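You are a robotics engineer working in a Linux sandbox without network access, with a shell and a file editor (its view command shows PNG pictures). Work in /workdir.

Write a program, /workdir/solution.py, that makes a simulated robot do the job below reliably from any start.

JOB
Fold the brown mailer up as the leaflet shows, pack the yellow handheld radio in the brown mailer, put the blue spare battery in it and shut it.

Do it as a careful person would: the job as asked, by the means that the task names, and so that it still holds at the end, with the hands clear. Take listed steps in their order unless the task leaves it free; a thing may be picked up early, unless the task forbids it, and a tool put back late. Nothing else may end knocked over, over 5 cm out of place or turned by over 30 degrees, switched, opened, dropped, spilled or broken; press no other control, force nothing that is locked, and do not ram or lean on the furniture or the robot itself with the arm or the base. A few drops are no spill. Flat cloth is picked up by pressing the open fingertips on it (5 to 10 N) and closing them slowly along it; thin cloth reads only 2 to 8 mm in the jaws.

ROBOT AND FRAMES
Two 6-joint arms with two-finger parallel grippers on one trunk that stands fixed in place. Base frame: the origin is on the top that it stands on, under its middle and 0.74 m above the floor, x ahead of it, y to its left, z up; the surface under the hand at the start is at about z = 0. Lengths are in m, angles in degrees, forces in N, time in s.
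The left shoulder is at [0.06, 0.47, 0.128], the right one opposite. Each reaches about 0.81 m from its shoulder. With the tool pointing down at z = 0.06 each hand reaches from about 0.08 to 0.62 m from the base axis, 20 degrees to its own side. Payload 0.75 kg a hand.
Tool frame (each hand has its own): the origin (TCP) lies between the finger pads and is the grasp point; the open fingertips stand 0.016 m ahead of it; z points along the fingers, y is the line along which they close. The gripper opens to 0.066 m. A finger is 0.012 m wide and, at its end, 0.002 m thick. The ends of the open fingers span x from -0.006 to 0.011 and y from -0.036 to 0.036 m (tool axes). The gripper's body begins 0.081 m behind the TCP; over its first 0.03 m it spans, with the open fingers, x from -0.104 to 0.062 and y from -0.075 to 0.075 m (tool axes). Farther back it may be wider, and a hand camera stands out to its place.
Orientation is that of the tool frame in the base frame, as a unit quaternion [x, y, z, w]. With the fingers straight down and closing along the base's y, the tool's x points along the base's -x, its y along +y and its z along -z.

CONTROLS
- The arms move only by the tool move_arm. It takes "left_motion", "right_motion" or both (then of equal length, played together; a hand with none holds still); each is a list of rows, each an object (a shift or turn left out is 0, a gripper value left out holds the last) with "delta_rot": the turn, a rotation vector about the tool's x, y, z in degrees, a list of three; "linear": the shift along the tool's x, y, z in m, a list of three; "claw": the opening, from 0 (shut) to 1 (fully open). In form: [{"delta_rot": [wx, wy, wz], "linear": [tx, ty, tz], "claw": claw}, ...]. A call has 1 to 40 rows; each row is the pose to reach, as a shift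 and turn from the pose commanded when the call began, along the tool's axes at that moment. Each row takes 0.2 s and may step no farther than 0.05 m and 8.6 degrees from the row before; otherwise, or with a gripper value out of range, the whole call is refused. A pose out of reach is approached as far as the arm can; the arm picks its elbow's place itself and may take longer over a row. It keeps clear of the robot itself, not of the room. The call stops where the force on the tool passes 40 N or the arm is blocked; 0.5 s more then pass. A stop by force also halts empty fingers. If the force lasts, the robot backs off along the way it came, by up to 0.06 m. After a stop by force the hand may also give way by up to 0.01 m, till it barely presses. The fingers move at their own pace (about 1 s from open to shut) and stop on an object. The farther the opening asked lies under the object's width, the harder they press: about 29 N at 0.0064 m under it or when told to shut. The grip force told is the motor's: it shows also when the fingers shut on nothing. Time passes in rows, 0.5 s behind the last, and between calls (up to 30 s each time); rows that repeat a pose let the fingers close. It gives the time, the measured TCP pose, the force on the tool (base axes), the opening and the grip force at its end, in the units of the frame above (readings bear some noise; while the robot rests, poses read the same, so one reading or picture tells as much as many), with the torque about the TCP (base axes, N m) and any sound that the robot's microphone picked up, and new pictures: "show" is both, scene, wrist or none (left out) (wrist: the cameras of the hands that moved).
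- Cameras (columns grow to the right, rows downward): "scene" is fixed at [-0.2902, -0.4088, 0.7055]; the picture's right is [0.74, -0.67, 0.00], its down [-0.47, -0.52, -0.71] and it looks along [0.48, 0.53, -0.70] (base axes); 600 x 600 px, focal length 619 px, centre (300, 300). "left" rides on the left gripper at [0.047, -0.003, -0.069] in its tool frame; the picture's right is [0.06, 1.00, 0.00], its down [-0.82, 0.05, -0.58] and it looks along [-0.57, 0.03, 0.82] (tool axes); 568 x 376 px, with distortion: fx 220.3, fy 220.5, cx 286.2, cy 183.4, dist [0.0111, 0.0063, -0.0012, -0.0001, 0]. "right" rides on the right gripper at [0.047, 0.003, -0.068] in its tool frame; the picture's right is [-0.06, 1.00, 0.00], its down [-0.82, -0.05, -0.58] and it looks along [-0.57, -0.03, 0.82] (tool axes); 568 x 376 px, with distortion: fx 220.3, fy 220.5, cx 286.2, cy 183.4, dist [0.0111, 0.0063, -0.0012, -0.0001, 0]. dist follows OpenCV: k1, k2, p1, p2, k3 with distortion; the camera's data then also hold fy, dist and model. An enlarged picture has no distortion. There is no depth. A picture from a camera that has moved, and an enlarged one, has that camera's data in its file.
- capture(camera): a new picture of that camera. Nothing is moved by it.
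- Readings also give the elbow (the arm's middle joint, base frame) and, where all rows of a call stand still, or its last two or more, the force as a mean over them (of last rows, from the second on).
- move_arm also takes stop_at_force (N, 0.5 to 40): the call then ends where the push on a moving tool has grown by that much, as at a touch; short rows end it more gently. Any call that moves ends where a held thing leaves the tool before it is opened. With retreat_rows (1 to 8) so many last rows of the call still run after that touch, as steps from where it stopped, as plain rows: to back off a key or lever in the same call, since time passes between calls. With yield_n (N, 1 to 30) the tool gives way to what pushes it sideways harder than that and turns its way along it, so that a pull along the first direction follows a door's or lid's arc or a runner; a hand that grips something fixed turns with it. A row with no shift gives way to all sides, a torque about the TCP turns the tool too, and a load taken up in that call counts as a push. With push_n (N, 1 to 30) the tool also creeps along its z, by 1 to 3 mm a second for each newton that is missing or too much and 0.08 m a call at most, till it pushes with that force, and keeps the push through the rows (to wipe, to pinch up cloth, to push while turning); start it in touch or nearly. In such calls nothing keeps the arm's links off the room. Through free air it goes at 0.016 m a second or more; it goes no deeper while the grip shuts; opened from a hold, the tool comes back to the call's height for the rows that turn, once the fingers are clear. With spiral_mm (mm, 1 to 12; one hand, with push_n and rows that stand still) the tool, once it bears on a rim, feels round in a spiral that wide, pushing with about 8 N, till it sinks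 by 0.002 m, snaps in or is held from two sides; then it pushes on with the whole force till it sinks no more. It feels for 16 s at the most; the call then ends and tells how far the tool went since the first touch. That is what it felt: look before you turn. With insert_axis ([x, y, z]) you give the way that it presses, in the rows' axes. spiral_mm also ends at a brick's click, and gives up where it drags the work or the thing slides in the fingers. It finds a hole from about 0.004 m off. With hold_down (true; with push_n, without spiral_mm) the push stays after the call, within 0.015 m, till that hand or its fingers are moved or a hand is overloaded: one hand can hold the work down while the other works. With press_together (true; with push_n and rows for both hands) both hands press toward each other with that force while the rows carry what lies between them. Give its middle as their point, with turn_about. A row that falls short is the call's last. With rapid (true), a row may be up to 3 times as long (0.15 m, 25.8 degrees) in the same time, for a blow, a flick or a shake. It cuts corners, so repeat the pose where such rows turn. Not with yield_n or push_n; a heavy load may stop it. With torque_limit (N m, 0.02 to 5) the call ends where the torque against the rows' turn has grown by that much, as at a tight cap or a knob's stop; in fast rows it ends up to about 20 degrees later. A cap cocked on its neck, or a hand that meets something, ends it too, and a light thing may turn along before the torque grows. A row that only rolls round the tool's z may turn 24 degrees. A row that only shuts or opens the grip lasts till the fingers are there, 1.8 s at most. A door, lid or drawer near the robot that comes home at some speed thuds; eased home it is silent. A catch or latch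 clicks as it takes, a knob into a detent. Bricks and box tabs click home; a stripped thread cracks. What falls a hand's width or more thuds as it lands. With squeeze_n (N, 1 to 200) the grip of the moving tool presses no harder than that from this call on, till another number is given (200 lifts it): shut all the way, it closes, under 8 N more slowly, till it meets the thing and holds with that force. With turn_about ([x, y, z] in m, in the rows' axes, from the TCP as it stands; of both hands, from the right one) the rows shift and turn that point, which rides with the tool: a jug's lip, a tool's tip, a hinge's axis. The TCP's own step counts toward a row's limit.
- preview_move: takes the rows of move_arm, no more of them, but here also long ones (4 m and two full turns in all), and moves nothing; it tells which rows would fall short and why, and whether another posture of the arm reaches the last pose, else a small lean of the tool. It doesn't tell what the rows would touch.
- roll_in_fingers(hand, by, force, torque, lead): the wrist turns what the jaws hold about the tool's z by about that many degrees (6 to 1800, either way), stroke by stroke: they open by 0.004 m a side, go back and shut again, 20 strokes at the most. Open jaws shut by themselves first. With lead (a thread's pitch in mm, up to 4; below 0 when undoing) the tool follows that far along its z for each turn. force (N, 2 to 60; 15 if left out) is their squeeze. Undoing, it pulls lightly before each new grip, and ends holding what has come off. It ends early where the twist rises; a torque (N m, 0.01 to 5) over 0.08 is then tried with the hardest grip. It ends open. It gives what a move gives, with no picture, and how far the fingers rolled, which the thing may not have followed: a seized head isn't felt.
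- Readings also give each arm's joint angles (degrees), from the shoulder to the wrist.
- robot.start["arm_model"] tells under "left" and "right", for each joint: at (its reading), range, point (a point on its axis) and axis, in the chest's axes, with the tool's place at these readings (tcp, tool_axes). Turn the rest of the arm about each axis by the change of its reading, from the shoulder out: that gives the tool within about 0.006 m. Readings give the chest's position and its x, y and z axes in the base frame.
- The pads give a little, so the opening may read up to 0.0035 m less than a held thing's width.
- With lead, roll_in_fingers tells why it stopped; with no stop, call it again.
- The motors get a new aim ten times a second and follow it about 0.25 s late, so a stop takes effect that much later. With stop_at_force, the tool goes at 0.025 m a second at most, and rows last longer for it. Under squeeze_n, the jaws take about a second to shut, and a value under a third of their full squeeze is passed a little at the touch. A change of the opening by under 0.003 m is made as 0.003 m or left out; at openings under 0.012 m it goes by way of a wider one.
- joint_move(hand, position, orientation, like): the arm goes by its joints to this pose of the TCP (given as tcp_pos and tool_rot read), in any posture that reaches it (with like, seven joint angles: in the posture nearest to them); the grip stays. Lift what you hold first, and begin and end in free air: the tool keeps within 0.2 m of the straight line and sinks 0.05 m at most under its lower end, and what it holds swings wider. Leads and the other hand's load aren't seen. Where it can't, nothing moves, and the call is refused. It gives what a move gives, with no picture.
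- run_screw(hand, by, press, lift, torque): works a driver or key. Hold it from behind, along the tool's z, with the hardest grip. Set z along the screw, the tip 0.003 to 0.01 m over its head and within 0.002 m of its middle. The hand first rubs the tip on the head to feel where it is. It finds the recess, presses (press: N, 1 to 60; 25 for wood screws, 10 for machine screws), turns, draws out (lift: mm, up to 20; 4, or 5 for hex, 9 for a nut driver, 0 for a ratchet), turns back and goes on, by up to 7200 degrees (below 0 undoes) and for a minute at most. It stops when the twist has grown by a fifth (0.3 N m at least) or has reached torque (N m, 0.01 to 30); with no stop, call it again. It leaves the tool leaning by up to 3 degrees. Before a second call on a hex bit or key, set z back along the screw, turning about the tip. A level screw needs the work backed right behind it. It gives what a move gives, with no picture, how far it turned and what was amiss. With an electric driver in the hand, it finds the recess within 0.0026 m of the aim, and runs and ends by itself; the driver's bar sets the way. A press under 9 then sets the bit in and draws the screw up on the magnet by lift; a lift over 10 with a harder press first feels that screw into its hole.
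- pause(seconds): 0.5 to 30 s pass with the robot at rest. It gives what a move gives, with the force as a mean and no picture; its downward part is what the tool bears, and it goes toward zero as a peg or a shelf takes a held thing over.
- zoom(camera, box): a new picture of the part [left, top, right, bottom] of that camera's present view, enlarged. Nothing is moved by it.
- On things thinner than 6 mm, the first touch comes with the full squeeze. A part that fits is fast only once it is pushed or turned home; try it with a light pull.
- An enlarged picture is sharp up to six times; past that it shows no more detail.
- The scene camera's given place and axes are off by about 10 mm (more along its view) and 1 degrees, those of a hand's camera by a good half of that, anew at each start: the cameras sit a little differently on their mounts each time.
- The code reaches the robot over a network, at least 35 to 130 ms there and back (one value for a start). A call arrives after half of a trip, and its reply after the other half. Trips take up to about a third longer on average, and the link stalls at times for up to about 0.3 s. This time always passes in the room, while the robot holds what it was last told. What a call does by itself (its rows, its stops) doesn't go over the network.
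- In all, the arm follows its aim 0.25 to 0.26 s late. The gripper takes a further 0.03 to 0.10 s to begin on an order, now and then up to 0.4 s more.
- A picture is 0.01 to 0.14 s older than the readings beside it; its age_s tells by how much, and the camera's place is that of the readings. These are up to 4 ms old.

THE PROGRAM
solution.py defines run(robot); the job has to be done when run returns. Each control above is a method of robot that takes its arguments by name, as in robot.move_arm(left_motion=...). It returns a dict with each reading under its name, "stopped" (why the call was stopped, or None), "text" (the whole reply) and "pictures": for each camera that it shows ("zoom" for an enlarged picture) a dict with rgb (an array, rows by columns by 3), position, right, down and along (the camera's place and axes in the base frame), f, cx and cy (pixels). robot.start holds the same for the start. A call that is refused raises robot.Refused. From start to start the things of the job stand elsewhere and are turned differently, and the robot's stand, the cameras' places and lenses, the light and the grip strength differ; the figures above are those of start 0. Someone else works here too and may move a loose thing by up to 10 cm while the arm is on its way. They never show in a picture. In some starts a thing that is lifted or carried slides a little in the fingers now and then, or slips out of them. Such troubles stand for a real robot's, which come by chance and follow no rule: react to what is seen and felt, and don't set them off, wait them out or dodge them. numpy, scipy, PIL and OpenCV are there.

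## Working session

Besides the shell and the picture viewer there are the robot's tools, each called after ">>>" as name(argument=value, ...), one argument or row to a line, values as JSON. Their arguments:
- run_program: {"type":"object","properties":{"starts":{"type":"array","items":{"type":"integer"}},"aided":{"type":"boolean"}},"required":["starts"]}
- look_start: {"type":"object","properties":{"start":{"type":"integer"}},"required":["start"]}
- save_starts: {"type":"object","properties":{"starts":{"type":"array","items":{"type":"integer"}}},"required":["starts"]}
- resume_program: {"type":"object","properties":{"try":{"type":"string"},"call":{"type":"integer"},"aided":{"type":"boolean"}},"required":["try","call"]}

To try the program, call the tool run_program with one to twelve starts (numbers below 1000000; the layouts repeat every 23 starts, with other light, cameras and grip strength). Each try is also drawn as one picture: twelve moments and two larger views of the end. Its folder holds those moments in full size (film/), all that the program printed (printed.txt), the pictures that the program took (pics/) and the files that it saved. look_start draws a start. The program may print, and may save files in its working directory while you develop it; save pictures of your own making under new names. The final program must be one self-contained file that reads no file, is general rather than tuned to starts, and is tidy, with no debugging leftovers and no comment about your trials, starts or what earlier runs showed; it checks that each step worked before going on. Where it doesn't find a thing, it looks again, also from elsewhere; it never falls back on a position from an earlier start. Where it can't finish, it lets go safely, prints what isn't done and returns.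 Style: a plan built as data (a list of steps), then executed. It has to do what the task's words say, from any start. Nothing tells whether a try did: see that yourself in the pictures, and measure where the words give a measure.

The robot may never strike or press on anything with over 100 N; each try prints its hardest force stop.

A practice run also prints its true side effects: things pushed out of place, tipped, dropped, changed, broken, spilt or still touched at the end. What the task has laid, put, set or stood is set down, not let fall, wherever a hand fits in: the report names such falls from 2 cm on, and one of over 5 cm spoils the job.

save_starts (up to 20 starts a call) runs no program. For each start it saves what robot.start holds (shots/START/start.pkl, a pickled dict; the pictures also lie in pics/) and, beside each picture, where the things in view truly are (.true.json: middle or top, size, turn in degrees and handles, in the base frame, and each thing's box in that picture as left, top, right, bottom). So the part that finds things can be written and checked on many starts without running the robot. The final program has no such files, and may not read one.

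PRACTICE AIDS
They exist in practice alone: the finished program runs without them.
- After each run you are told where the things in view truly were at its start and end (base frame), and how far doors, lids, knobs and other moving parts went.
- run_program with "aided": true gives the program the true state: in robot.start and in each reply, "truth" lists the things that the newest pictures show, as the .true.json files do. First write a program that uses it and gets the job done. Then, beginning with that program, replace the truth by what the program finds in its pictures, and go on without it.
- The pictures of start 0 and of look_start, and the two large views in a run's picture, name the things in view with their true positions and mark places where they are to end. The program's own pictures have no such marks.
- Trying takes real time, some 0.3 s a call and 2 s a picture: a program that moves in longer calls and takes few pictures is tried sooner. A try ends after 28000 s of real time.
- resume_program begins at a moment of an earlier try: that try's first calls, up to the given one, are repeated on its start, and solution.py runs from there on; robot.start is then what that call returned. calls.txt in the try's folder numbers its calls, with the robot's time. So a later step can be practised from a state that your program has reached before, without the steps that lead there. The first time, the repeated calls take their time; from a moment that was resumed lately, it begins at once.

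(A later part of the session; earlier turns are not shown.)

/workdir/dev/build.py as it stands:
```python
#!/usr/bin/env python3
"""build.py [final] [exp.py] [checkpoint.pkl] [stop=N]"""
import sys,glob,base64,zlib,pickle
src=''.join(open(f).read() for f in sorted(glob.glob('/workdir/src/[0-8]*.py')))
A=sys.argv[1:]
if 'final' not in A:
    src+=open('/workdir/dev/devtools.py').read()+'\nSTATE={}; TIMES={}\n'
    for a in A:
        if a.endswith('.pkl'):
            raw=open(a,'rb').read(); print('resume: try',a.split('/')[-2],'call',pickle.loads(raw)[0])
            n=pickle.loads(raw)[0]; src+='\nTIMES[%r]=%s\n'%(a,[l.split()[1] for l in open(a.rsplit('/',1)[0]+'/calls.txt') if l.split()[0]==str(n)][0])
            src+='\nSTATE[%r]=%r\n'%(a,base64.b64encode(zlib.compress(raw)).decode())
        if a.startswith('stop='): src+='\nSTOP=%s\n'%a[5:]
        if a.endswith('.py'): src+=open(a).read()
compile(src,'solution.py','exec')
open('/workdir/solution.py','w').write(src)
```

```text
truly, at the end (base frame, m): brown mailer middle [0.195, -0.005, 0.002], turned -21.0 degrees; black job board middle [0.151, -0.22, 0.012], turned -89.0 degrees; brown mailer right front ear middle [0.266, -0.064, 0.033], turned to 89.5 degrees (shut 90.0, open 0.0); brown mailer right wall top middle [0.277, -0.036, 0.067], turned to 88.3 degrees (shut 90.0, open 0.0); brown mailer back wall middle [0.214, 0.045, 0.034], turned to 91.0 degrees (shut 90.0, open 0.0); brown mailer front wall middle [0.175, -0.055, 0.034], turned to 89.3 degrees (shut 90.0, open 0.0); brown mailer right outer wall middle [0.28, -0.037, 0.034], turned to 89.6 degrees (shut 90.0, open 0.0); brown mailer right inner wall middle [0.273, -0.035, 0.035], turned to 91.1 degrees (shut 90.0, open 0.0); brown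 mailer left wall top middle [0.113, 0.027, 0.067], turned to 88.5 degrees (shut 90.0, open 0.0); brown mailer lid middle [0.195, -0.004, 0.064], turned to 91.5 degrees (shut 90.0, open 0.0); brown mailer left lid wing middle [0.122, 0.025, 0.04], turned to 92.4 degrees (shut 90.0, open 0.0); brown mailer left inner wall middle [0.116, 0.025, 0.035], turned to 90.9 degrees (shut 90.0, open 0.0); brown mailer left outer wall middle [0.11, 0.028, 0.034], turned to 89.6 degrees (shut 90.0, open 0.0)
truly, parts that move: brown mailer right lid wing turns from 90 (shut) to 0 (open) degrees: 0 at the start, 0 to 164.9 on the way, 94.1 at the end; brown mailer lid turns from 90 (shut) to 0 (open) degrees: -0 at the start, -96.7 to 91.5 on the way, 91.5 at the end; brown mailer right back ear turns from 90 (shut) to 0 (open) degrees: 0 at the start, -6.4 to 144.7 on the way, 89.5 at the end; brown mailer back wall turns from 90 (shut) to 0 (open) degrees: -0 at the start, -0.1 to 139 on the way, 91 at the end; brown mailer tuck flap turns from 90 (shut) to 0 (open) degrees: -0 at the start, -0.1 to 117.9 on the way, 88.1 at the end; brown mailer left lid wing turns from 90 (shut) to 0 (open) degrees: 0 at the start, 0 to 161.3 on the way, 92.4 at the end; brown mailer right outer wall turns from 90 (shut) to 0 (open) degrees: -0 at the start, -0 to 90.4 on the way, 89.6 at the end; brown mailer right inner wall turns from 90 (shut) to 0 (open) degrees: 0 at the start, -0.4 to 107.6 on the way, 91.1 at the end
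The mailer is folded, packed and shut.

start 218: the program ran to its end; ended at 644 s after 399 calls; force stops 0; side effects: none; picture: runs/088_start218/film.png
truly, at the start (base frame, m): brown mailer middle [0.159, 0.108, 0.002], turned -122.0 degrees; yellow handheld radio middle [0.197, -0.249, 0.021], turned -85.0 degrees; brown mailer inside top [0.162, 0.106, 0.003], turned -122.0 degrees; blue spare battery middle [0.096, -0.249, 0.019], turned -92.0 degrees; brown mailer left lid wing middle [0.359, 0.106, 0.002], turned to 0.0 degrees (shut 90.0, open 0.0); brown mailer lid middle [0.304, 0.018, 0.002], turned to -0.0 degrees (shut 90.0, open 0.0); brown mailer left back ear middle [0.29, 0.158, 0.002], turned to 0.0 degrees (shut 90.0, open 0.0); brown mailer back wall middle [0.232, 0.062, 0.002], turned to -0.0 degrees (shut 90.0, open 0.0); brown mailer tuck flap middle [0.373, -0.025, 0.002], turned to -0.0 degrees (shut 90.0, open 0.0); brown mailer left outer wall middle [0.224, 0.213, 0.002], turned to -0.0 degrees (shut 90.0, open 0.0); mailer leaflet middle [0.578, 0.13, 0.133], turned -89.0 degrees; brown mailer right lid wing middle [0.25, -0.07, 0.002], turned to 0.0 degrees (shut 90.0, open 0.0); brown mailer left wall top middle [0.243, 0.244, 0.002], turned to 0.0 degrees (shut 90.0, open 0.0); brown mailer right back ear middle [0.172, -0.031, 0.002], turned to 0.0 degrees (shut 90.0, open 0.0); brown mailer left inner wall middle [0.261, 0.273, 0.002], turned to 0.0 degrees (shut 90.0, open 0.0); brown mailer left front ear middle [0.145, 0.248, 0.002], turned to -0.0 degrees (shut 90.0, open 0.0)
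truly, at the end (base frame, m): brown mailer middle [0.196, 0.0, 0.002], turned -21.0 degrees; duster middle [0.352, 0.551, 0.018], its own corners [[0.282, 0.526, 0.001], [0.23, 0.578, 0.007], [0.5, 0.557, 0.001], [0.378, 0.436, 0.001]], 28% lying open; black job board middle [0.141, -0.248, 0.012], turned -88.0 degrees; brown mailer right front ear middle [0.267, -0.059, 0.033], turned to 89.5 degrees (shut 90.0, open 0.0); brown mailer right wall top middle [0.278, -0.031, 0.067], turned to 89.3 degrees (shut 90.0, open 0.0); brown mailer back wall middle [0.216, 0.05, 0.034], turned to 91.0 degrees (shut 90.0, open 0.0); brown mailer front wall middle [0.177, -0.05, 0.034], turned to 89.3 degrees (shut 90.0, open 0.0); brown mailer right outer wall middle [0.281, -0.032, 0.034], turned to 89.6 degrees (shut 90.0, open 0.0); brown mailer right inner wall middle [0.275, -0.03, 0.035], turned to 90.0 degrees (shut 90.0, open 0.0); brown mailer lid middle [0.197, 0.001, 0.064], turned to 91.5 degrees (shut 90.0, open 0.0); brown mailer left wall top middle [0.115, 0.032, 0.067], turned to 88.8 degrees (shut 90.0, open 0.0); mailer leaflet middle [0.578, 0.13, 0.133], turned -89.0 degrees; brown mailer left lid wing middle [0.123, 0.03, 0.04], turned to 90.5 degrees (shut 90.0, open 0.0); brown mailer left inner wall middle [0.118, 0.03, 0.035], turned to 90.6 degrees (shut 90.0, open 0.0); brown mailer left outer wall middle [0.111, 0.033, 0.034], turned to 89.6 degrees (shut 90.0, open 0.0)
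truly, parts that move: brown mailer left lid wing turns from 90 (shut) to 0 (open) degrees: 0 at the start, 0 to 158.7 on the way, 90.5 at the end; brown mailer lid turns from 90 (shut) to 0 (open) degrees: -0 at the start, -96.7 to 91.5 on the way, 91.5 at the end; brown mailer left back ear turns from 90 (shut) to 0 (open) degrees: 0 at the start, -7 to 147.5 on the way, 89.5 at the end; brown mailer back wall turns from 90 (shut) to 0 (open) degrees: -0 at the start, -0 to 139.6 on the way, 91 at the end; brown mailer tuck flap turns from 90 (shut) to 0 (open) degrees: -0 at the start, -0 to 120.3 on the way, 88.1 at the end; brown mailer left outer wall turns from 90 (shut) to 0 (open) degrees: -0 at the start, -0 to 90.4 on the way, 89.6 at the end; brown mailer right lid wing turns from 90 (shut) to 0 (open) degrees: 0 at the start, 0 to 166.9 on the way, 95.4 at the end; brown mailer left wall top turns from 90 (shut) to 0 (open) degrees: 0 at the start, -0.1 to 98.3 on the way, 88.8 at the end
The mailer is folded, packed and shut.

start 219: the program ran to its end; ended at 639 s after 395 calls; force stops 0; side effects: none; picture: runs/088_start219/film.png
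truly, at the start (base frame, m): brown mailer middle [0.141, 0.109, 0.002], turned -93.0 degrees; yellow handheld radio middle [0.17, -0.261, 0.021], turned -79.0 degrees; brown mailer inside top [0.145, 0.109, 0.003], turned -93.0 degrees; blue spare battery middle [0.07, -0.271, 0.019], turned -86.0 degrees; brown mailer right lid wing middle [0.307, -0.003, 0.002], turned to 0.0 degrees (shut 90.0, open 0.0); brown mailer tuck flap middle [0.394, 0.096, 0.002], turned to -0.0 degrees (shut 90.0, open 0.0); brown mailer lid middle [0.313, 0.1, 0.002], turned to -0.0 degrees (shut 90.0, open 0.0); brown mailer right back ear middle [0.221, -0.007, 0.002], turned to 0.0 degrees (shut 90.0, open 0.0); brown mailer back wall middle [0.228, 0.104, 0.002], turned to -0.0 degrees (shut 90.0, open 0.0); brown mailer left lid wing middle [0.318, 0.203, 0.002], turned to 0.0 degrees (shut 90.0, open 0.0); mailer leaflet middle [0.545, 0.18, 0.133], turned -89.0 degrees; brown mailer right outer wall middle [0.135, -0.015, 0.002], turned to -0.0 degrees (shut 90.0, open 0.0); brown mailer left back ear middle [0.232, 0.216, 0.002], turned to 0.0 degrees (shut 90.0, open 0.0); brown mailer right wall top middle [0.133, -0.05, 0.002], turned to 0.0 degrees (shut 90.0, open 0.0); brown mailer right inner wall middle [0.132, -0.086, 0.002], turned to 0.0 degrees (shut 90.0, open 0.0); brown mailer left outer wall middle [0.148, 0.232, 0.002], turned to -0.0 degrees (shut 90.0, open 0.0)
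truly, at the end (base frame, m): brown mailer middle [0.19, -0.002, 0.002], turned -20.0 degrees; duster middle [0.352, 0.551, 0.018], its own corners [[0.282, 0.526, 0.001], [0.23, 0.578, 0.007], [0.5, 0.556, 0.001], [0.378, 0.436, 0.001]], 28% lying open; black job board middle [0.114, -0.265, 0.012], turned -82.0 degrees; mailer leaflet middle [0.545, 0.18, 0.133], turned -89.0 degrees; brown mailer right wall top middle [0.273, -0.032, 0.067], turned to 87.5 degrees (shut 90.0, open 0.0); brown mailer back wall middle [0.209, 0.048, 0.034], turned to 91.0 degrees (shut 90.0, open 0.0); brown mailer front wall middle [0.172, -0.054, 0.034], turned to 89.3 degrees (shut 90.0, open 0.0); brown mailer right outer wall middle [0.276, -0.034, 0.034], turned to 89.6 degrees (shut 90.0, open 0.0); brown mailer right inner wall middle [0.269, -0.031, 0.035], turned to 91.8 degrees (shut 90.0, open 0.0); brown mailer lid middle [0.19, -0.002, 0.064], turned to 91.5 degrees (shut 90.0, open 0.0); brown mailer left wall top middle [0.108, 0.027, 0.067], turned to 88.1 degrees (shut 90.0, open 0.0); brown mailer left outer wall middle [0.105, 0.029, 0.034], turned to 89.6 degrees (shut 90.0, open 0.0)
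truly, parts that move: brown mailer right lid wing turns from 90 (shut) to 0 (open) degrees: 0 at the start, 0 to 164.1 on the way, 93.3 at the end; brown mailer tuck flap turns from 90 (shut) to 0 (open) degrees: -0 at the start, -0 to 110.3 on the way, 88.1 at the end; brown mailer lid turns from 90 (shut) to 0 (open) degrees: -0 at the start, -97.2 to 91.5 on the way, 91.5 at the end; brown mailer right back ear turns from 90 (shut) to 0 (open) degrees: 0 at the start, -8.2 to 146.3 on the way, 89.5 at the end; brown mailer back wall turns from 90 (shut) to 0 (open) degrees: -0 at the start, -0 to 140.2 on the way, 91 at the end; brown mailer left lid wing turns from 90 (shut) to 0 (open) degrees: 0 at the start, -0.1 to 163.1 on the way, 93.1 at the end; brown mailer right outer wall turns from 90 (shut) to 0 (open) degrees: -0 at the start, -0 to 90.4 on the way, 89.6 at the end; brown mailer left back ear turns from 90 (shut) to 0 (open) degrees: 0 at the start, -8.2 to 146.9 on the way, 89.5 at the end
The mailer is folded, packed and shut.

start 220: the program ran to its end; ended at 655 s after 388 calls; force stops 0; side effects: none; picture: runs/088_start220/film.png
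truly, at the start (base frame, m): brown mailer middle [0.084, 0.152, 0.002], turned -89.0 degrees; yellow handheld radio middle [0.137, -0.25, 0.021], turned -84.0 degrees; brown mailer inside top [0.088, 0.152, 0.003], turned -89.0 degrees; blue spare battery middle [0.037, -0.251, 0.019], turned -91.0 degrees; brown mailer tuck flap middle [0.337, 0.155, 0.002], turned to -0.0 degrees (shut 90.0, open 0.0); brown mailer lid middle [0.255, 0.154, 0.002], turned to -0.0 degrees (shut 90.0, open 0.0); brown mailer right lid wing middle [0.257, 0.051, 0.002], turned to 0.0 degrees (shut 90.0, open 0.0); mailer leaflet middle [0.567, 0.15, 0.133], turned -96.0 degrees; brown mailer left lid wing middle [0.254, 0.258, 0.002], turned to 0.0 degrees (shut 90.0, open 0.0); brown mailer back wall middle [0.171, 0.153, 0.002], turned to -0.0 degrees (shut 90.0, open 0.0); brown mailer right back ear middle [0.17, 0.042, 0.002], turned to 0.0 degrees (shut 90.0, open 0.0); brown mailer left back ear middle [0.168, 0.264, 0.002], turned to 0.0 degrees (shut 90.0, open 0.0); brown mailer right outer wall middle [0.085, 0.029, 0.002], turned to -0.0 degrees (shut 90.0, open 0.0); black job board middle [0.082, -0.249, 0.012], turned -87.0 degrees; brown mailer right wall top middle [0.086, -0.007, 0.002], turned to 0.0 degrees (shut 90.0, open 0.0); brown mailer right inner wall middle [0.086, -0.042, 0.002], turned to 0.0 degrees (shut 90.0, open 0.0)
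truly, at the end (base frame, m): brown mailer middle [0.201, 0.003, 0.002], turned -21.0 degrees; duster middle [0.352, 0.551, 0.018], its own corners [[0.282, 0.526, 0.001], [0.23, 0.578, 0.007], [0.5, 0.556, 0.001], [0.378, 0.436, 0.001]], 28% lying open; black job board middle [0.082, -0.249, 0.012], turned -87.0 degrees; brown mailer back wall middle [0.221, 0.053, 0.034], turned to 91.0 degrees (shut 90.0, open 0.0); brown mailer right wall top middle [0.283, -0.028, 0.067], turned to 90.1 degrees (shut 90.0, open 0.0); brown mailer front wall middle [0.182, -0.048, 0.034], turned to 89.3 degrees (shut 90.0, open 0.0); mailer leaflet middle [0.567, 0.15, 0.133], turned -96.0 degrees; brown mailer right outer wall middle [0.286, -0.03, 0.034], turned to 89.6 degrees (shut 90.0, open 0.0); brown mailer right inner wall middle [0.28, -0.027, 0.035], turned to 89.3 degrees (shut 90.0, open 0.0); brown mailer left wall top middle [0.119, 0.034, 0.067], turned to 89.7 degrees (shut 90.0, open 0.0); brown mailer lid middle [0.202, 0.003, 0.064], turned to 91.5 degrees (shut 90.0, open 0.0); brown mailer left lid wing middle [0.128, 0.033, 0.04], turned to 90.3 degrees (shut 90.0, open 0.0); brown mailer left inner wall middle [0.123, 0.033, 0.035], turned to 89.7 degrees (shut 90.0, open 0.0); brown mailer left outer wall middle [0.116, 0.036, 0.034], turned to 89.6 degrees (shut 90.0, open 0.0)
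truly, parts that move: brown mailer tuck flap turns from 90 (shut) to 0 (open) degrees: -0 at the start, -0 to 116.2 on the way, 88.1 at the end; brown mailer lid turns from 90 (shut) to 0 (open) degrees: -0 at the start, -96.5 to 91.5 on the way, 91.5 at the end; brown mailer right lid wing turns from 90 (shut) to 0 (open) degrees: 0 at the start, 0 to 167.1 on the way, 95.1 at the end; brown mailer left lid wing turns from 90 (shut) to 0 (open) degrees: 0 at the start, 0 to 158.1 on the way, 90.3 at the end; brown mailer back wall turns from 90 (shut) to 0 (open) degrees: -0 at the start, -0.1 to 139.4 on the way, 91 at the end; brown mailer right back ear turns from 90 (shut) to 0 (open) degrees: 0 at the start, -6.7 to 145.4 on the way, 89.5 at the end; brown mailer left back ear turns from 90 (shut) to 0 (open) degrees: 0 at the start, -6.7 to 149.6 on the way, 89.5 at the end; brown mailer right outer wall turns from 90 (shut) to 0 (open) degrees: -0 at the start, -0 to 90.4 on the way, 89.6 at the end
The mailer is folded, packed and shut.

start 221: the program ran to its end; ended at 625 s after 395 calls; force stops 0; side effects: none; picture: runs/088_start221/film.png
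truly, at the start (base frame, m): brown mailer middle [0.156, 0.147, 0.002], turned -92.0 degrees; yellow handheld radio middle [0.136, -0.223, 0.021], turned -86.0 degrees; brown mailer inside top [0.16, 0.147, 0.003], turned -92.0 degrees; blue spare battery middle [0.035, -0.221, 0.019], turned -93.0 degrees; brown mailer tuck flap middle [0.408, 0.138, 0.002], turned to -0.0 degrees (shut 90.0, open 0.0); brown mailer lid middle [0.327, 0.141, 0.002], turned to -0.0 degrees (shut 90.0, open 0.0); brown mailer left lid wing middle [0.331, 0.244, 0.002], turned to 0.0 degrees (shut 90.0, open 0.0); brown mailer back wall middle [0.243, 0.144, 0.002], turned to -0.0 degrees (shut 90.0, open 0.0); brown mailer left back ear middle [0.245, 0.255, 0.002], turned to 0.0 degrees (shut 90.0, open 0.0); brown mailer right lid wing middle [0.323, 0.037, 0.002], turned to 0.0 degrees (shut 90.0, open 0.0); mailer leaflet middle [0.565, -0.026, 0.133], turned -82.0 degrees; brown mailer right back ear middle [0.237, 0.033, 0.002], turned to 0.0 degrees (shut 90.0, open 0.0); brown mailer right inner wall middle [0.148, -0.047, 0.002], turned to 0.0 degrees (shut 90.0, open 0.0); brown mailer right wall top middle [0.15, -0.012, 0.002], turned to 0.0 degrees (shut 90.0, open 0.0); brown mailer right outer wall middle [0.151, 0.024, 0.002], turned to -0.0 degrees (shut 90.0, open 0.0); brown mailer left outer wall middle [0.161, 0.271, 0.002], turned to -0.0 degrees (shut 90.0, open 0.0)
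truly, at the end (base frame, m): brown mailer middle [0.199, 0.001, 0.002], turned -21.0 degrees; duster middle [0.352, 0.551, 0.018], its own corners [[0.282, 0.526, 0.001], [0.23, 0.578, 0.007], [0.5, 0.556, 0.001], [0.378, 0.436, 0.001]], 28% lying open; black job board middle [0.08, -0.22, 0.012], turned -89.0 degrees; brown mailer right front ear middle [0.271, -0.058, 0.033], turned to 89.5 degrees (shut 90.0, open 0.0); brown mailer right wall top middle [0.281, -0.03, 0.067], turned to 89.6 degrees (shut 90.0, open 0.0); brown mailer back wall middle [0.218, 0.051, 0.034], turned to 91.0 degrees (shut 90.0, open 0.0); brown mailer front wall middle [0.18, -0.05, 0.034], turned to 89.3 degrees (shut 90.0, open 0.0); brown mailer right outer wall middle [0.284, -0.031, 0.034], turned to 89.6 degrees (shut 90.0, open 0.0); brown mailer right inner wall middle [0.278, -0.028, 0.035], turned to 89.7 degrees (shut 90.0, open 0.0); brown mailer left wall top middle [0.117, 0.032, 0.067], turned to 88.5 degrees (shut 90.0, open 0.0); brown mailer lid middle [0.199, 0.002, 0.064], turned to 91.5 degrees (shut 90.0, open 0.0); brown mailer left lid wing middle [0.126, 0.03, 0.04], turned to 92.3 degrees (shut 90.0, open 0.0); brown mailer left inner wall middle [0.121, 0.031, 0.035], turned to 90.9 degrees (shut 90.0, open 0.0); brown mailer left outer wall middle [0.114, 0.033, 0.034], turned to 89.6 degrees (shut 90.0, open 0.0)
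truly, parts that move: brown mailer tuck flap turns from 90 (shut) to 0 (open) degrees: -0 at the start, -0 to 126.4 on the way, 88.1 at the end; brown mailer lid turns from 90 (shut) to 0 (open) degrees: -0 at the start, -95.8 to 91.5 on the way, 91.5 at the end; brown mailer left lid wing turns from 90 (shut) to 0 (open) degrees: 0 at the start, -0.1 to 161.8 on the way, 92.3 at the end; brown mailer back wall turns from 90 (shut) to 0 (open) degrees: -0 at the start, -0.1 to 138.8 on the way, 91 at the end; brown mailer left back ear turns from 90 (shut) to 0 (open) degrees: 0 at the start, -6 to 147.1 on the way, 89.5 at the end; brown mailer right lid wing turns from 90 (shut) to 0 (open) degrees: 0 at the start, 0 to 167.6 on the way, 95 at the end; brown mailer right back ear turns from 90 (shut) to 0 (open) degrees: 0 at the start, -6 to 147.4 on the way, 89.5 at the end; brown mailer right inner wall turns from 90 (shut) to 0 (open) degrees: 0 at the start, -0.1 to 109.9 on the way, 89.7 at the end
The mailer is folded, packed and shut.

start 222: the program ran to its end; ended at 695 s after 437 calls; force stops 1, the hardest at 40 N; side effects: none; picture: runs/088_start222/film.png
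truly, at the start (base frame, m): brown mailer middle [0.162, 0.095, 0.002], turned -56.0 degrees; yellow handheld radio middle [0.173, -0.256, 0.021], turned -78.0 degrees; brown mailer inside top [0.165, 0.097, 0.003], turned -56.0 degrees; blue spare battery middle [0.073, -0.27, 0.019], turned -85.0 degrees; brown mailer right lid wing middle [0.362, 0.105, 0.002], turned to 0.0 degrees (shut 90.0, open 0.0); brown mailer right back ear middle [0.295, 0.05, 0.002], turned to 0.0 degrees (shut 90.0, open 0.0); brown mailer right outer wall middle [0.231, -0.008, 0.002], turned to -0.0 degrees (shut 90.0, open 0.0); mailer leaflet middle [0.549, 0.144, 0.133], turned -73.0 degrees; brown mailer lid middle [0.304, 0.19, 0.002], turned to -0.0 degrees (shut 90.0, open 0.0); brown mailer right wall top middle [0.251, -0.037, 0.002], turned to 0.0 degrees (shut 90.0, open 0.0); brown mailer back wall middle [0.234, 0.143, 0.002], turned to -0.0 degrees (shut 90.0, open 0.0); brown mailer right inner wall middle [0.271, -0.067, 0.002], turned to 0.0 degrees (shut 90.0, open 0.0); brown mailer tuck flap middle [0.371, 0.236, 0.002], turned to -0.0 degrees (shut 90.0, open 0.0); brown mailer right front ear middle [0.153, -0.045, 0.002], turned to -0.0 degrees (shut 90.0, open 0.0); brown mailer left lid wing middle [0.246, 0.276, 0.002], turned to 0.0 degrees (shut 90.0, open 0.0); brown mailer left back ear middle [0.17, 0.235, 0.002], turned to 0.0 degrees (shut 90.0, open 0.0)
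truly, at the end (base frame, m): duster middle [0.352, 0.551, 0.018], its own corners [[0.282, 0.526, 0.001], [0.23, 0.578, 0.007], [0.5, 0.556, 0.001], [0.378, 0.436, 0.001]], 28% lying open; black job board middle [0.118, -0.262, 0.012], turned -81.0 degrees; brown mailer right wall top middle [0.275, -0.035, 0.067], turned to 88.6 degrees (shut 90.0, open 0.0); brown mailer back wall middle [0.212, 0.047, 0.034], turned to 91.0 degrees (shut 90.0, open 0.0); mailer leaflet middle [0.549, 0.144, 0.133], turned -73.0 degrees; brown mailer front wall middle [0.174, -0.054, 0.034], turned to 89.3 degrees (shut 90.0, open 0.0); brown mailer right outer wall middle [0.278, -0.036, 0.034], turned to 89.6 degrees (shut 90.0, open 0.0); brown mailer right inner wall middle [0.272, -0.033, 0.035], turned to 90.8 degrees (shut 90.0, open 0.0); brown mailer left wall top middle [0.111, 0.028, 0.067], turned to 85.4 degrees (shut 90.0, open 0.0); brown mailer lid middle [0.193, -0.003, 0.064], turned to 91.5 degrees (shut 90.0, open 0.0); brown mailer left lid wing middle [0.12, 0.027, 0.04], turned to 90.7 degrees (shut 90.0, open 0.0); brown mailer left inner wall middle [0.115, 0.027, 0.035], turned to 93.9 degrees (shut 90.0, open 0.0); brown mailer left outer wall middle [0.108, 0.029, 0.034], turned to 89.6 degrees (shut 90.0, open 0.0)
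truly, parts that move: brown mailer right lid wing turns from 90 (shut) to 0 (open) degrees: 0 at the start, 0 to 170.4 on the way, 97.6 at the end; brown mailer right back ear turns from 90 (shut) to 0 (open) degrees: 0 at the start, -6.7 to 144.6 on the way, 89.5 at the end; brown mailer right outer wall turns from 90 (shut) to 0 (open) degrees: -0 at the start, -0 to 90.4 on the way, 89.6 at the end; brown mailer lid turns from 90 (shut) to 0 (open) degrees: -0 at the start, -97.9 to 91.5 on the way, 91.5 at the end; brown mailer right wall top turns from 90 (shut) to 0 (open) degrees: 0 at the start, 0 to 97.9 on the way, 88.6 at the end; brown mailer back wall turns from 90 (shut) to 0 (open) degrees: -0 at the start, -0.1 to 139.3 on the way, 91 at the end; brown mailer right inner wall turns from 90 (shut) to 0 (open) degrees: 0 at the start, 0 to 109.7 on the way, 90.8 at the end; brown mailer tuck flap turns from 90 (shut) to 0 (open) degrees: -0 at the start, -0 to 110.6 on the way, 88.1 at the end
Trouble with the step 'lift the lid': a move was stopped: stopped in row 6 (left hand): the force on the tool passed its limit at 40 N (the readings are from after the stop); the commanded pose is now the measured one.
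The mailer is folded, packed and shut.
```

```bash
cd /workdir && cat > dev/ends.py <<'EOF'
import cv2,glob,numpy as np,sys
rows=[]
for d in sorted(glob.glob(f'/workdir/runs/{sys.argv[1]}_start*')):
    F=sorted(glob.glob(d+'/pics/*.png'),key=lambda f:int(f.split('/')[-1].split('_')[0]))
    lone=[f for i,f in enumerate(F[:-1]) if f.endswith('right.png') and not F[i+1].endswith('scene.png')]
    a=cv2.resize(cv2.imread(lone[-1])[20:290,104:464],(200,150))
    b=cv2.resize(cv2.imread([f for f in F if f.endswith('right.png')][-1])[0:300,84:484],(200,150))
    t=np.hstack([a,b]); cv2.putText(t,d[-3:],(3,16),0,.6,(0,255,255),2); rows.append(t)
rows+=[0*rows[0]]*(-len(rows)%3)
cv2.imwrite('/workdir/tmp/ends.png',np.vstack([np.hstack(rows[i:i+3]) for i in range(0,len(rows),3)]))
EOF
python3 dev/ends.py 088; grep -v "move_arm$\|capture$\|joint_move$\|pause$" runs/088_start214/calls.txt runs/088_start222/calls.txt | head; python3 dev/build.py stop=14
```

```text
(no output)
```

View /workdir/tmp/ends.png

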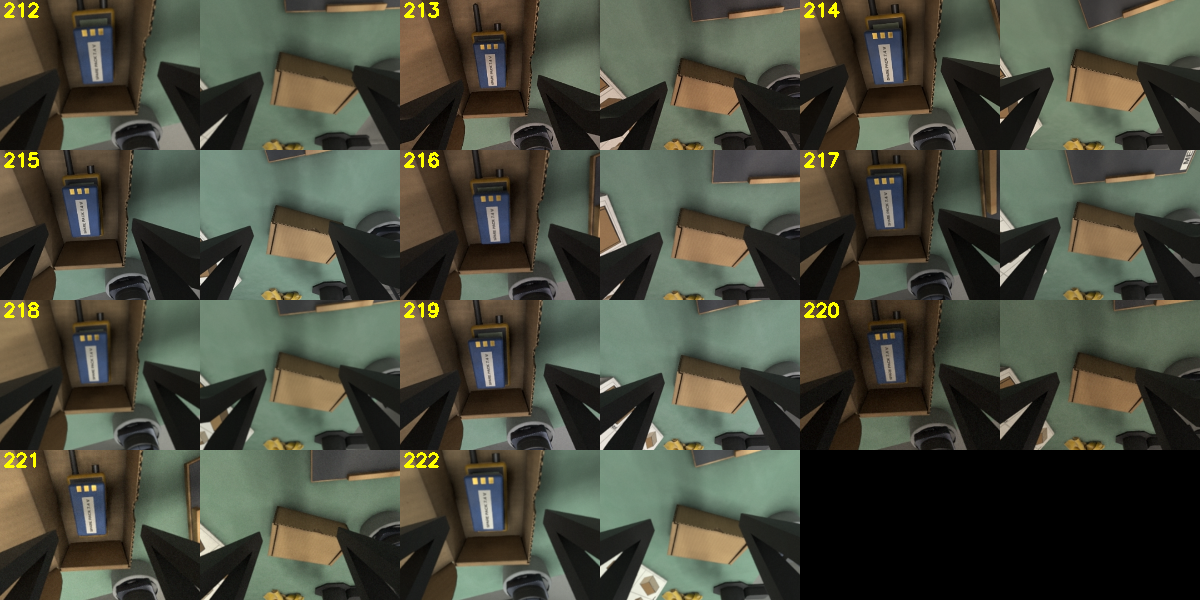

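>>> run_program(
  starts=[214,222,207,216],
  aided=true,
)

```text
start 214: the program ran to its end; ended at 455 s after 291 calls; force stops 0; side effects: none; picture: runs/089_start214/film.png
truly, at the start (base frame, m): brown mailer middle [0.153, 0.13, 0.002], turned -58.0 degrees; yellow handheld radio middle [0.204, -0.23, 0.021], turned -74.0 degrees; brown mailer inside top [0.156, 0.133, 0.003], turned -58.0 degrees; blue spare battery middle [0.105, -0.25, 0.019], turned -81.0 degrees; brown mailer right lid wing middle [0.353, 0.135, 0.002], turned to 0.0 degrees (shut 90.0, open 0.0); brown mailer right back ear middle [0.284, 0.082, 0.002], turned to 0.0 degrees (shut 90.0, open 0.0); brown mailer lid middle [0.298, 0.223, 0.002], turned to -0.0 degrees (shut 90.0, open 0.0); brown mailer back wall middle [0.226, 0.177, 0.002], turned to -0.0 degrees (shut 90.0, open 0.0); brown mailer tuck flap middle [0.366, 0.266, 0.002], turned to -0.0 degrees (shut 90.0, open 0.0); brown mailer right outer wall middle [0.219, 0.026, 0.002], turned to -0.0 degrees (shut 90.0, open 0.0); mailer leaflet middle [0.558, 0.028, 0.133], turned -99.0 degrees; brown mailer right wall top middle [0.239, -0.004, 0.002], turned to 0.0 degrees (shut 90.0, open 0.0); brown mailer right inner wall middle [0.257, -0.034, 0.002], turned to 0.0 degrees (shut 90.0, open 0.0); brown mailer left lid wing middle [0.242, 0.31, 0.002], turned to 0.0 degrees (shut 90.0, open 0.0); black job board middle [0.149, -0.24, 0.012], turned -77.0 degrees; brown mailer left back ear middle [0.165, 0.27, 0.002], turned to 0.0 degrees (shut 90.0, open 0.0)
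truly, at the end (base frame, m): brown mailer middle [0.231, 0.008, 0.002], turned -75.0 degrees; yellow handheld radio middle [0.204, -0.23, 0.021], turned -74.0 degrees; brown mailer inside top [0.235, 0.009, 0.003], turned -75.0 degrees; blue spare battery middle [0.105, -0.25, 0.019], turned -81.0 degrees; brown mailer left lid wing middle [0.298, 0.132, 0.099], turned to 0.1 degrees (shut 90.0, open 0.0); brown mailer right wall top middle [0.253, -0.077, 0.067], turned to 89.2 degrees (shut 90.0, open 0.0); brown mailer left wall top middle [0.209, 0.093, 0.067], turned to 81.1 degrees (shut 90.0, open 0.0); brown mailer right lid wing middle [0.35, -0.068, 0.099], turned to 0.4 degrees (shut 90.0, open 0.0); brown mailer right outer wall middle [0.254, -0.08, 0.034], turned to 89.6 degrees (shut 90.0, open 0.0); brown mailer right inner wall middle [0.252, -0.073, 0.035], turned to 90.1 degrees (shut 90.0, open 0.0); brown mailer right back ear middle [0.283, -0.069, 0.033], turned to 89.5 degrees (shut 90.0, open 0.0); brown mailer left back ear middle [0.238, 0.1, 0.033], turned to 89.5 degrees (shut 90.0, open 0.0); brown mailer left outer wall middle [0.208, 0.096, 0.034], turned to 89.6 degrees (shut 90.0, open 0.0); brown mailer left inner wall middle [0.21, 0.089, 0.036], turned to 98.2 degrees (shut 90.0, open 0.0); brown mailer lid middle [0.324, 0.032, 0.099], turned to -50.6 degrees (shut 90.0, open 0.0); brown mailer front wall middle [0.179, -0.006, 0.034], turned to 91.0 degrees (shut 90.0, open 0.0)
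truly, parts that move: brown mailer right lid wing turns from 90 (shut) to 0 (open) degrees: 0 at the start, 0 to 0.5 on the way, 0.4 at the end; brown mailer right back ear turns from 90 (shut) to 0 (open) degrees: 0 at the start, -6 to 145.1 on the way, 89.5 at the end; brown mailer lid turns from 90 (shut) to 0 (open) degrees: -0 at the start, -96.2 to 71.9 on the way, -50.6 at the end; brown mailer back wall turns from 90 (shut) to 0 (open) degrees: -0 at the start, -0.1 to 138.8 on the way, 89 at the end; brown mailer tuck flap turns from 90 (shut) to 0 (open) degrees: -0 at the start, -0 to 4.4 on the way, 0.6 at the end; brown mailer right outer wall turns from 90 (shut) to 0 (open) degrees: -0 at the start, -0 to 90.4 on the way, 89.6 at the end; brown mailer right wall top turns from 90 (shut) to 0 (open) degrees: 0 at the start, 0 to 98.2 on the way, 89.2 at the end; brown mailer right inner wall turns from 90 (shut) to 0 (open) degrees: 0 at the start, 0 to 109.7 on the way, 90.1 at the end
LEFT 9

start 222: the program ran to its end; ended at 465 s after 287 calls; force stops 0; side effects: none; picture: runs/089_start222/film.png
truly, at the start (base frame, m): brown mailer middle [0.162, 0.095, 0.002], turned -56.0 degrees; yellow handheld radio middle [0.173, -0.256, 0.021], turned -78.0 degrees; brown mailer inside top [0.165, 0.097, 0.003], turned -56.0 degrees; blue spare battery middle [0.073, -0.27, 0.019], turned -85.0 degrees; brown mailer right lid wing middle [0.362, 0.105, 0.002], turned to 0.0 degrees (shut 90.0, open 0.0); brown mailer right back ear middle [0.295, 0.05, 0.002], turned to 0.0 degrees (shut 90.0, open 0.0); brown mailer right outer wall middle [0.231, -0.008, 0.002], turned to -0.0 degrees (shut 90.0, open 0.0); mailer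 leaflet middle [0.549, 0.144, 0.133], turned -73.0 degrees; brown mailer lid middle [0.304, 0.19, 0.002], turned to -0.0 degrees (shut 90.0, open 0.0); brown mailer right wall top middle [0.251, -0.037, 0.002], turned to 0.0 degrees (shut 90.0, open 0.0); brown mailer back wall middle [0.234, 0.143, 0.002], turned to -0.0 degrees (shut 90.0, open 0.0); brown mailer right inner wall middle [0.271, -0.067, 0.002], turned to 0.0 degrees (shut 90.0, open 0.0); brown mailer tuck flap middle [0.371, 0.236, 0.002], turned to -0.0 degrees (shut 90.0, open 0.0); brown mailer right front ear middle [0.153, -0.045, 0.002], turned to -0.0 degrees (shut 90.0, open 0.0); brown mailer left lid wing middle [0.246, 0.276, 0.002], turned to 0.0 degrees (shut 90.0, open 0.0); brown mailer left back ear middle [0.17, 0.235, 0.002], turned to 0.0 degrees (shut 90.0, open 0.0)
truly, at the end (base frame, m): brown mailer middle [0.216, 0.005, 0.002], turned -76.0 degrees; yellow handheld radio middle [0.173, -0.256, 0.021], turned -78.0 degrees; brown mailer inside top [0.22, 0.006, 0.003], turned -76.0 degrees; blue spare battery middle [0.073, -0.27, 0.019], turned -85.0 degrees; brown mailer left lid wing middle [0.286, 0.128, 0.098], turned to 0.1 degrees (shut 90.0, open 0.0); brown mailer right wall top middle [0.237, -0.081, 0.067], turned to 88.3 degrees (shut 90.0, open 0.0); brown mailer left wall top middle [0.196, 0.09, 0.067], turned to 81.7 degrees (shut 90.0, open 0.0); brown mailer right lid wing middle [0.335, -0.073, 0.098], turned to 0.2 degrees (shut 90.0, open 0.0); brown mailer right front ear middle [0.207, -0.088, 0.033], turned to 89.5 degrees (shut 90.0, open 0.0); brown mailer right outer wall middle [0.238, -0.084, 0.034], turned to 89.6 degrees (shut 90.0, open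 0.0); brown mailer right inner wall middle [0.236, -0.077, 0.035], turned to 91.0 degrees (shut 90.0, open 0.0); brown mailer right back ear middle [0.267, -0.073, 0.033], turned to 89.5 degrees (shut 90.0, open 0.0); brown mailer left back ear middle [0.225, 0.097, 0.033], turned to 89.5 degrees (shut 90.0, open 0.0); brown mailer left outer wall middle [0.195, 0.093, 0.034], turned to 89.6 degrees (shut 90.0, open 0.0); brown mailer left inner wall middle [0.196, 0.086, 0.036], turned to 97.6 degrees (shut 90.0, open 0.0); brown mailer left front ear middle [0.166, 0.083, 0.033], turned to 89.5 degrees (shut 90.0, open 0.0)
truly, parts that move: brown mailer right lid wing turns from 90 (shut) to 0 (open) degrees: 0 at the start, 0 to 0.3 on the way, 0.2 at the end; brown mailer right back ear turns from 90 (shut) to 0 (open) degrees: 0 at the start, -5.4 to 145.3 on the way, 89.5 at the end; brown mailer right outer wall turns from 90 (shut) to 0 (open) degrees: -0 at the start, -0 to 90.4 on the way, 89.6 at the end; brown mailer lid turns from 90 (shut) to 0 (open) degrees: -0 at the start, -96.5 to 84.1 on the way, -52.2 at the end; brown mailer right wall top turns from 90 (shut) to 0 (open) degrees: 0 at the start, 0 to 98.9 on the way, 88.3 at the end; brown mailer back wall turns from 90 (shut) to 0 (open) degrees: -0 at the start, -0.1 to 138.4 on the way, 89 at the end; brown mailer right inner wall turns from 90 (shut) to 0 (open) degrees: 0 at the start, -0.1 to 109.3 on the way, 91 at the end; brown mailer tuck flap turns from 90 (shut) to 0 (open) degrees: -0 at the start, -0 to 9.1 on the way, 0.1 at the end
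LEFT 9

start 207: the program ran to its end; ended at 450 s after 279 calls; force stops 0; side effects: none; picture: runs/089_start207/film.png
truly, at the start (base frame, m): brown mailer middle [0.138, 0.144, 0.002], turned -122.0 degrees; yellow handheld radio middle [0.186, -0.242, 0.021], turned -90.0 degrees; brown mailer inside top [0.142, 0.142, 0.003], turned -122.0 degrees; brown mailer left lid wing middle [0.338, 0.14, 0.002], turned to 0.0 degrees (shut 90.0, open 0.0); brown mailer lid middle [0.283, 0.052, 0.002], turned to -0.0 degrees (shut 90.0, open 0.0); brown mailer tuck flap middle [0.351, 0.009, 0.002], turned to -0.0 degrees (shut 90.0, open 0.0); brown mailer left back ear middle [0.27, 0.192, 0.002], turned to 0.0 degrees (shut 90.0, open 0.0); brown mailer back wall middle [0.211, 0.098, 0.002], turned to -0.0 degrees (shut 90.0, open 0.0); mailer leaflet middle [0.554, 0.032, 0.133], turned -109.0 degrees; brown mailer right lid wing middle [0.227, -0.035, 0.002], turned to 0.0 degrees (shut 90.0, open 0.0); brown mailer left outer wall middle [0.205, 0.248, 0.002], turned to -0.0 degrees (shut 90.0, open 0.0); brown mailer left wall top middle [0.224, 0.279, 0.002], turned to 0.0 degrees (shut 90.0, open 0.0); brown mailer right back ear middle [0.15, 0.005, 0.002], turned to 0.0 degrees (shut 90.0, open 0.0); brown mailer left inner wall middle [0.243, 0.308, 0.002], turned to 0.0 degrees (shut 90.0, open 0.0); black job board middle [0.131, -0.235, 0.012], turned -93.0 degrees; brown mailer left front ear middle [0.126, 0.284, 0.002], turned to -0.0 degrees (shut 90.0, open 0.0)
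truly, at the end (base frame, m): brown mailer middle [0.224, 0.01, 0.002], turned -78.0 degrees; yellow handheld radio middle [0.186, -0.242, 0.021], turned -90.0 degrees; brown mailer inside top [0.228, 0.011, 0.003], turned -78.0 degrees; blue spare battery middle [0.086, -0.233, 0.019], turned -97.0 degrees; brown mailer left lid wing middle [0.296, 0.132, 0.099], turned to 0.2 degrees (shut 90.0, open 0.0); brown mailer right wall top middle [0.242, -0.076, 0.067], turned to 88.7 degrees (shut 90.0, open 0.0); brown mailer left wall top middle [0.205, 0.096, 0.067], turned to 82.4 degrees (shut 90.0, open 0.0); brown mailer right lid wing middle [0.339, -0.071, 0.099], turned to 0.3 degrees (shut 90.0, open 0.0); brown mailer right front ear middle [0.212, -0.082, 0.033], turned to 89.5 degrees (shut 90.0, open 0.0); brown mailer right outer wall middle [0.243, -0.079, 0.034], turned to 89.6 degrees (shut 90.0, open 0.0); brown mailer right inner wall middle [0.241, -0.072, 0.035], turned to 90.6 degrees (shut 90.0, open 0.0); brown mailer right back ear middle [0.272, -0.069, 0.033], turned to 89.5 degrees (shut 90.0, open 0.0); brown mailer left back ear middle [0.235, 0.102, 0.033], turned to 89.5 degrees (shut 90.0, open 0.0); brown mailer left outer wall middle [0.205, 0.099, 0.034], turned to 89.6 degrees (shut 90.0, open 0.0); brown mailer left inner wall middle [0.206, 0.092, 0.035], turned to 96.9 degrees (shut 90.0, open 0.0); brown mailer left front ear middle [0.175, 0.089, 0.033], turned to 89.5 degrees (shut 90.0, open 0.0)
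truly, parts that move: brown mailer left lid wing turns from 90 (shut) to 0 (open) degrees: 0 at the start, 0 to 0.2 on the way, 0.2 at the end; brown mailer lid turns from 90 (shut) to 0 (open) degrees: -0 at the start, -95.9 to 85.1 on the way, -50.9 at the end; brown mailer tuck flap turns from 90 (shut) to 0 (open) degrees: -0 at the start, -0 to 8.3 on the way, 0.9 at the end; brown mailer left back ear turns from 90 (shut) to 0 (open) degrees: 0 at the start, -6 to 148.1 on the way, 89.5 at the end; brown mailer back wall turns from 90 (shut) to 0 (open) degrees: -0 at the start, -0.1 to 138.8 on the way, 89 at the end; brown mailer right lid wing turns from 90 (shut) to 0 (open) degrees: 0 at the start, 0 to 0.3 on the way, 0.3 at the end; brown mailer left outer wall turns from 90 (shut) to 0 (open) degrees: -0 at the start, -0 to 90.4 on the way, 89.6 at the end; brown mailer left wall top turns from 90 (shut) to 0 (open) degrees: 0 at the start, -0.1 to 98.3 on the way, 82.4 at the end
LEFT 9

start 216: the program ran to its end; ended at 483 s after 310 calls; force stops 0; side effects: none; picture: runs/089_start216/film.png
truly, at the start (base frame, m): brown mailer middle [0.084, 0.143, 0.002], turned -90.0 degrees; yellow handheld radio middle [0.135, -0.225, 0.021], turned -89.0 degrees; brown mailer inside top [0.088, 0.143, 0.003], turned -90.0 degrees; blue spare battery middle [0.034, -0.218, 0.019], turned -96.0 degrees; brown mailer tuck flap middle [0.337, 0.141, 0.002], turned to -0.0 degrees (shut 90.0, open 0.0); brown mailer lid middle [0.256, 0.142, 0.002], turned to -0.0 degrees (shut 90.0, open 0.0); brown mailer right lid wing middle [0.255, 0.038, 0.002], turned to 0.0 degrees (shut 90.0, open 0.0); brown mailer left lid wing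 middle [0.256, 0.245, 0.002], turned to 0.0 degrees (shut 90.0, open 0.0); mailer leaflet middle [0.554, 0.055, 0.133], turned -106.0 degrees; brown mailer back wall middle [0.171, 0.142, 0.002], turned to -0.0 degrees (shut 90.0, open 0.0); brown mailer right back ear middle [0.169, 0.031, 0.002], turned to 0.0 degrees (shut 90.0, open 0.0); brown mailer left back ear middle [0.17, 0.254, 0.002], turned to 0.0 degrees (shut 90.0, open 0.0); brown mailer right inner wall middle [0.083, -0.052, 0.002], turned to 0.0 degrees (shut 90.0, open 0.0); brown mailer right outer wall middle [0.083, 0.019, 0.002], turned to -0.0 degrees (shut 90.0, open 0.0); brown mailer right wall top middle [0.083, -0.017, 0.002], turned to 0.0 degrees (shut 90.0, open 0.0); black job board middle [0.079, -0.22, 0.012], turned -92.0 degrees
truly, at the end (base frame, m): brown mailer middle [0.228, 0.012, 0.002], turned -77.0 degrees; yellow handheld radio middle [0.135, -0.225, 0.021], turned -89.0 degrees; brown mailer inside top [0.232, 0.013, 0.003], turned -77.0 degrees; blue spare battery middle [0.034, -0.218, 0.019], turned -96.0 degrees; brown mailer left lid wing middle [0.298, 0.135, 0.098], turned to 0.0 degrees (shut 90.0, open 0.0); brown mailer right wall top middle [0.248, -0.074, 0.067], turned to 87.7 degrees (shut 90.0, open 0.0); brown mailer left wall top middle [0.207, 0.097, 0.067], turned to 81.8 degrees (shut 90.0, open 0.0); brown mailer right front ear middle [0.218, -0.081, 0.033], turned to 89.5 degrees (shut 90.0, open 0.0); brown mailer right outer wall middle [0.249, -0.077, 0.034], turned to 89.6 degrees (shut 90.0, open 0.0); brown mailer right lid wing middle [0.346, -0.066, 0.098], turned to 0.2 degrees (shut 90.0, open 0.0); brown mailer right inner wall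 middle [0.247, -0.07, 0.035], turned to 91.7 degrees (shut 90.0, open 0.0); brown mailer left back ear middle [0.237, 0.104, 0.033], turned to 89.5 degrees (shut 90.0, open 0.0); brown mailer right back ear middle [0.278, -0.066, 0.033], turned to 89.5 degrees (shut 90.0, open 0.0); brown mailer left outer wall middle [0.206, 0.1, 0.034], turned to 89.6 degrees (shut 90.0, open 0.0); brown mailer left inner wall middle [0.208, 0.093, 0.036], turned to 97.5 degrees (shut 90.0, open 0.0); brown mailer left front ear middle [0.177, 0.09, 0.033], turned to 89.5 degrees (shut 90.0, open 0.0)
truly, parts that move: brown mailer tuck flap turns from 90 (shut) to 0 (open) degrees: -0 at the start, -0 to 10.6 on the way, 0.7 at the end; brown mailer lid turns from 90 (shut) to 0 (open) degrees: -0 at the start, -98 to 82.3 on the way, -51.9 at the end; brown mailer right lid wing turns from 90 (shut) to 0 (open) degrees: 0 at the start, 0 to 0.3 on the way, 0.2 at the end; brown mailer left lid wing turns from 90 (shut) to 0 (open) degrees: 0 at the start, -0.1 to 0.1 on the way, 0 at the end; brown mailer back wall turns from 90 (shut) to 0 (open) degrees: -0 at the start, -0.1 to 140.7 on the way, 89 at the end; brown mailer right back ear turns from 90 (shut) to 0 (open) degrees: 0 at the start, -9.2 to 146.2 on the way, 89.5 at the end; brown mailer left back ear turns from 90 (shut) to 0 (open) degrees: 0 at the start, -9.2 to 146.9 on the way, 89.5 at the end; brown mailer right inner wall turns from 90 (shut) to 0 (open) degrees: 0 at the start, 0 to 110.2 on the way, 91.7 at the end
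Trouble with the step 'lift the left side': it is not seen to have worked.
LEFT 9
```

```bash
cd /workdir && python3 dev/build.py final && cmp solution.py tmp/solution_087.py && echo SAME && wc -l solution.py src/* && ls runs | tail -8
```

```text
SAME
  1754 solution.py
   364 src/10_core.py
   129 src/20_mailer.py
   222 src/30_vision.py
    55 src/35_items.py
   215 src/40_cell.py
   440 src/50_fold.py
   141 src/60_shut.py
   121 src/70_pack.py
    67 src/80_plan.py
  3508 total
088_start219
088_start220
088_start221
088_start222
089_start207
089_start214
089_start216
089_start222
```

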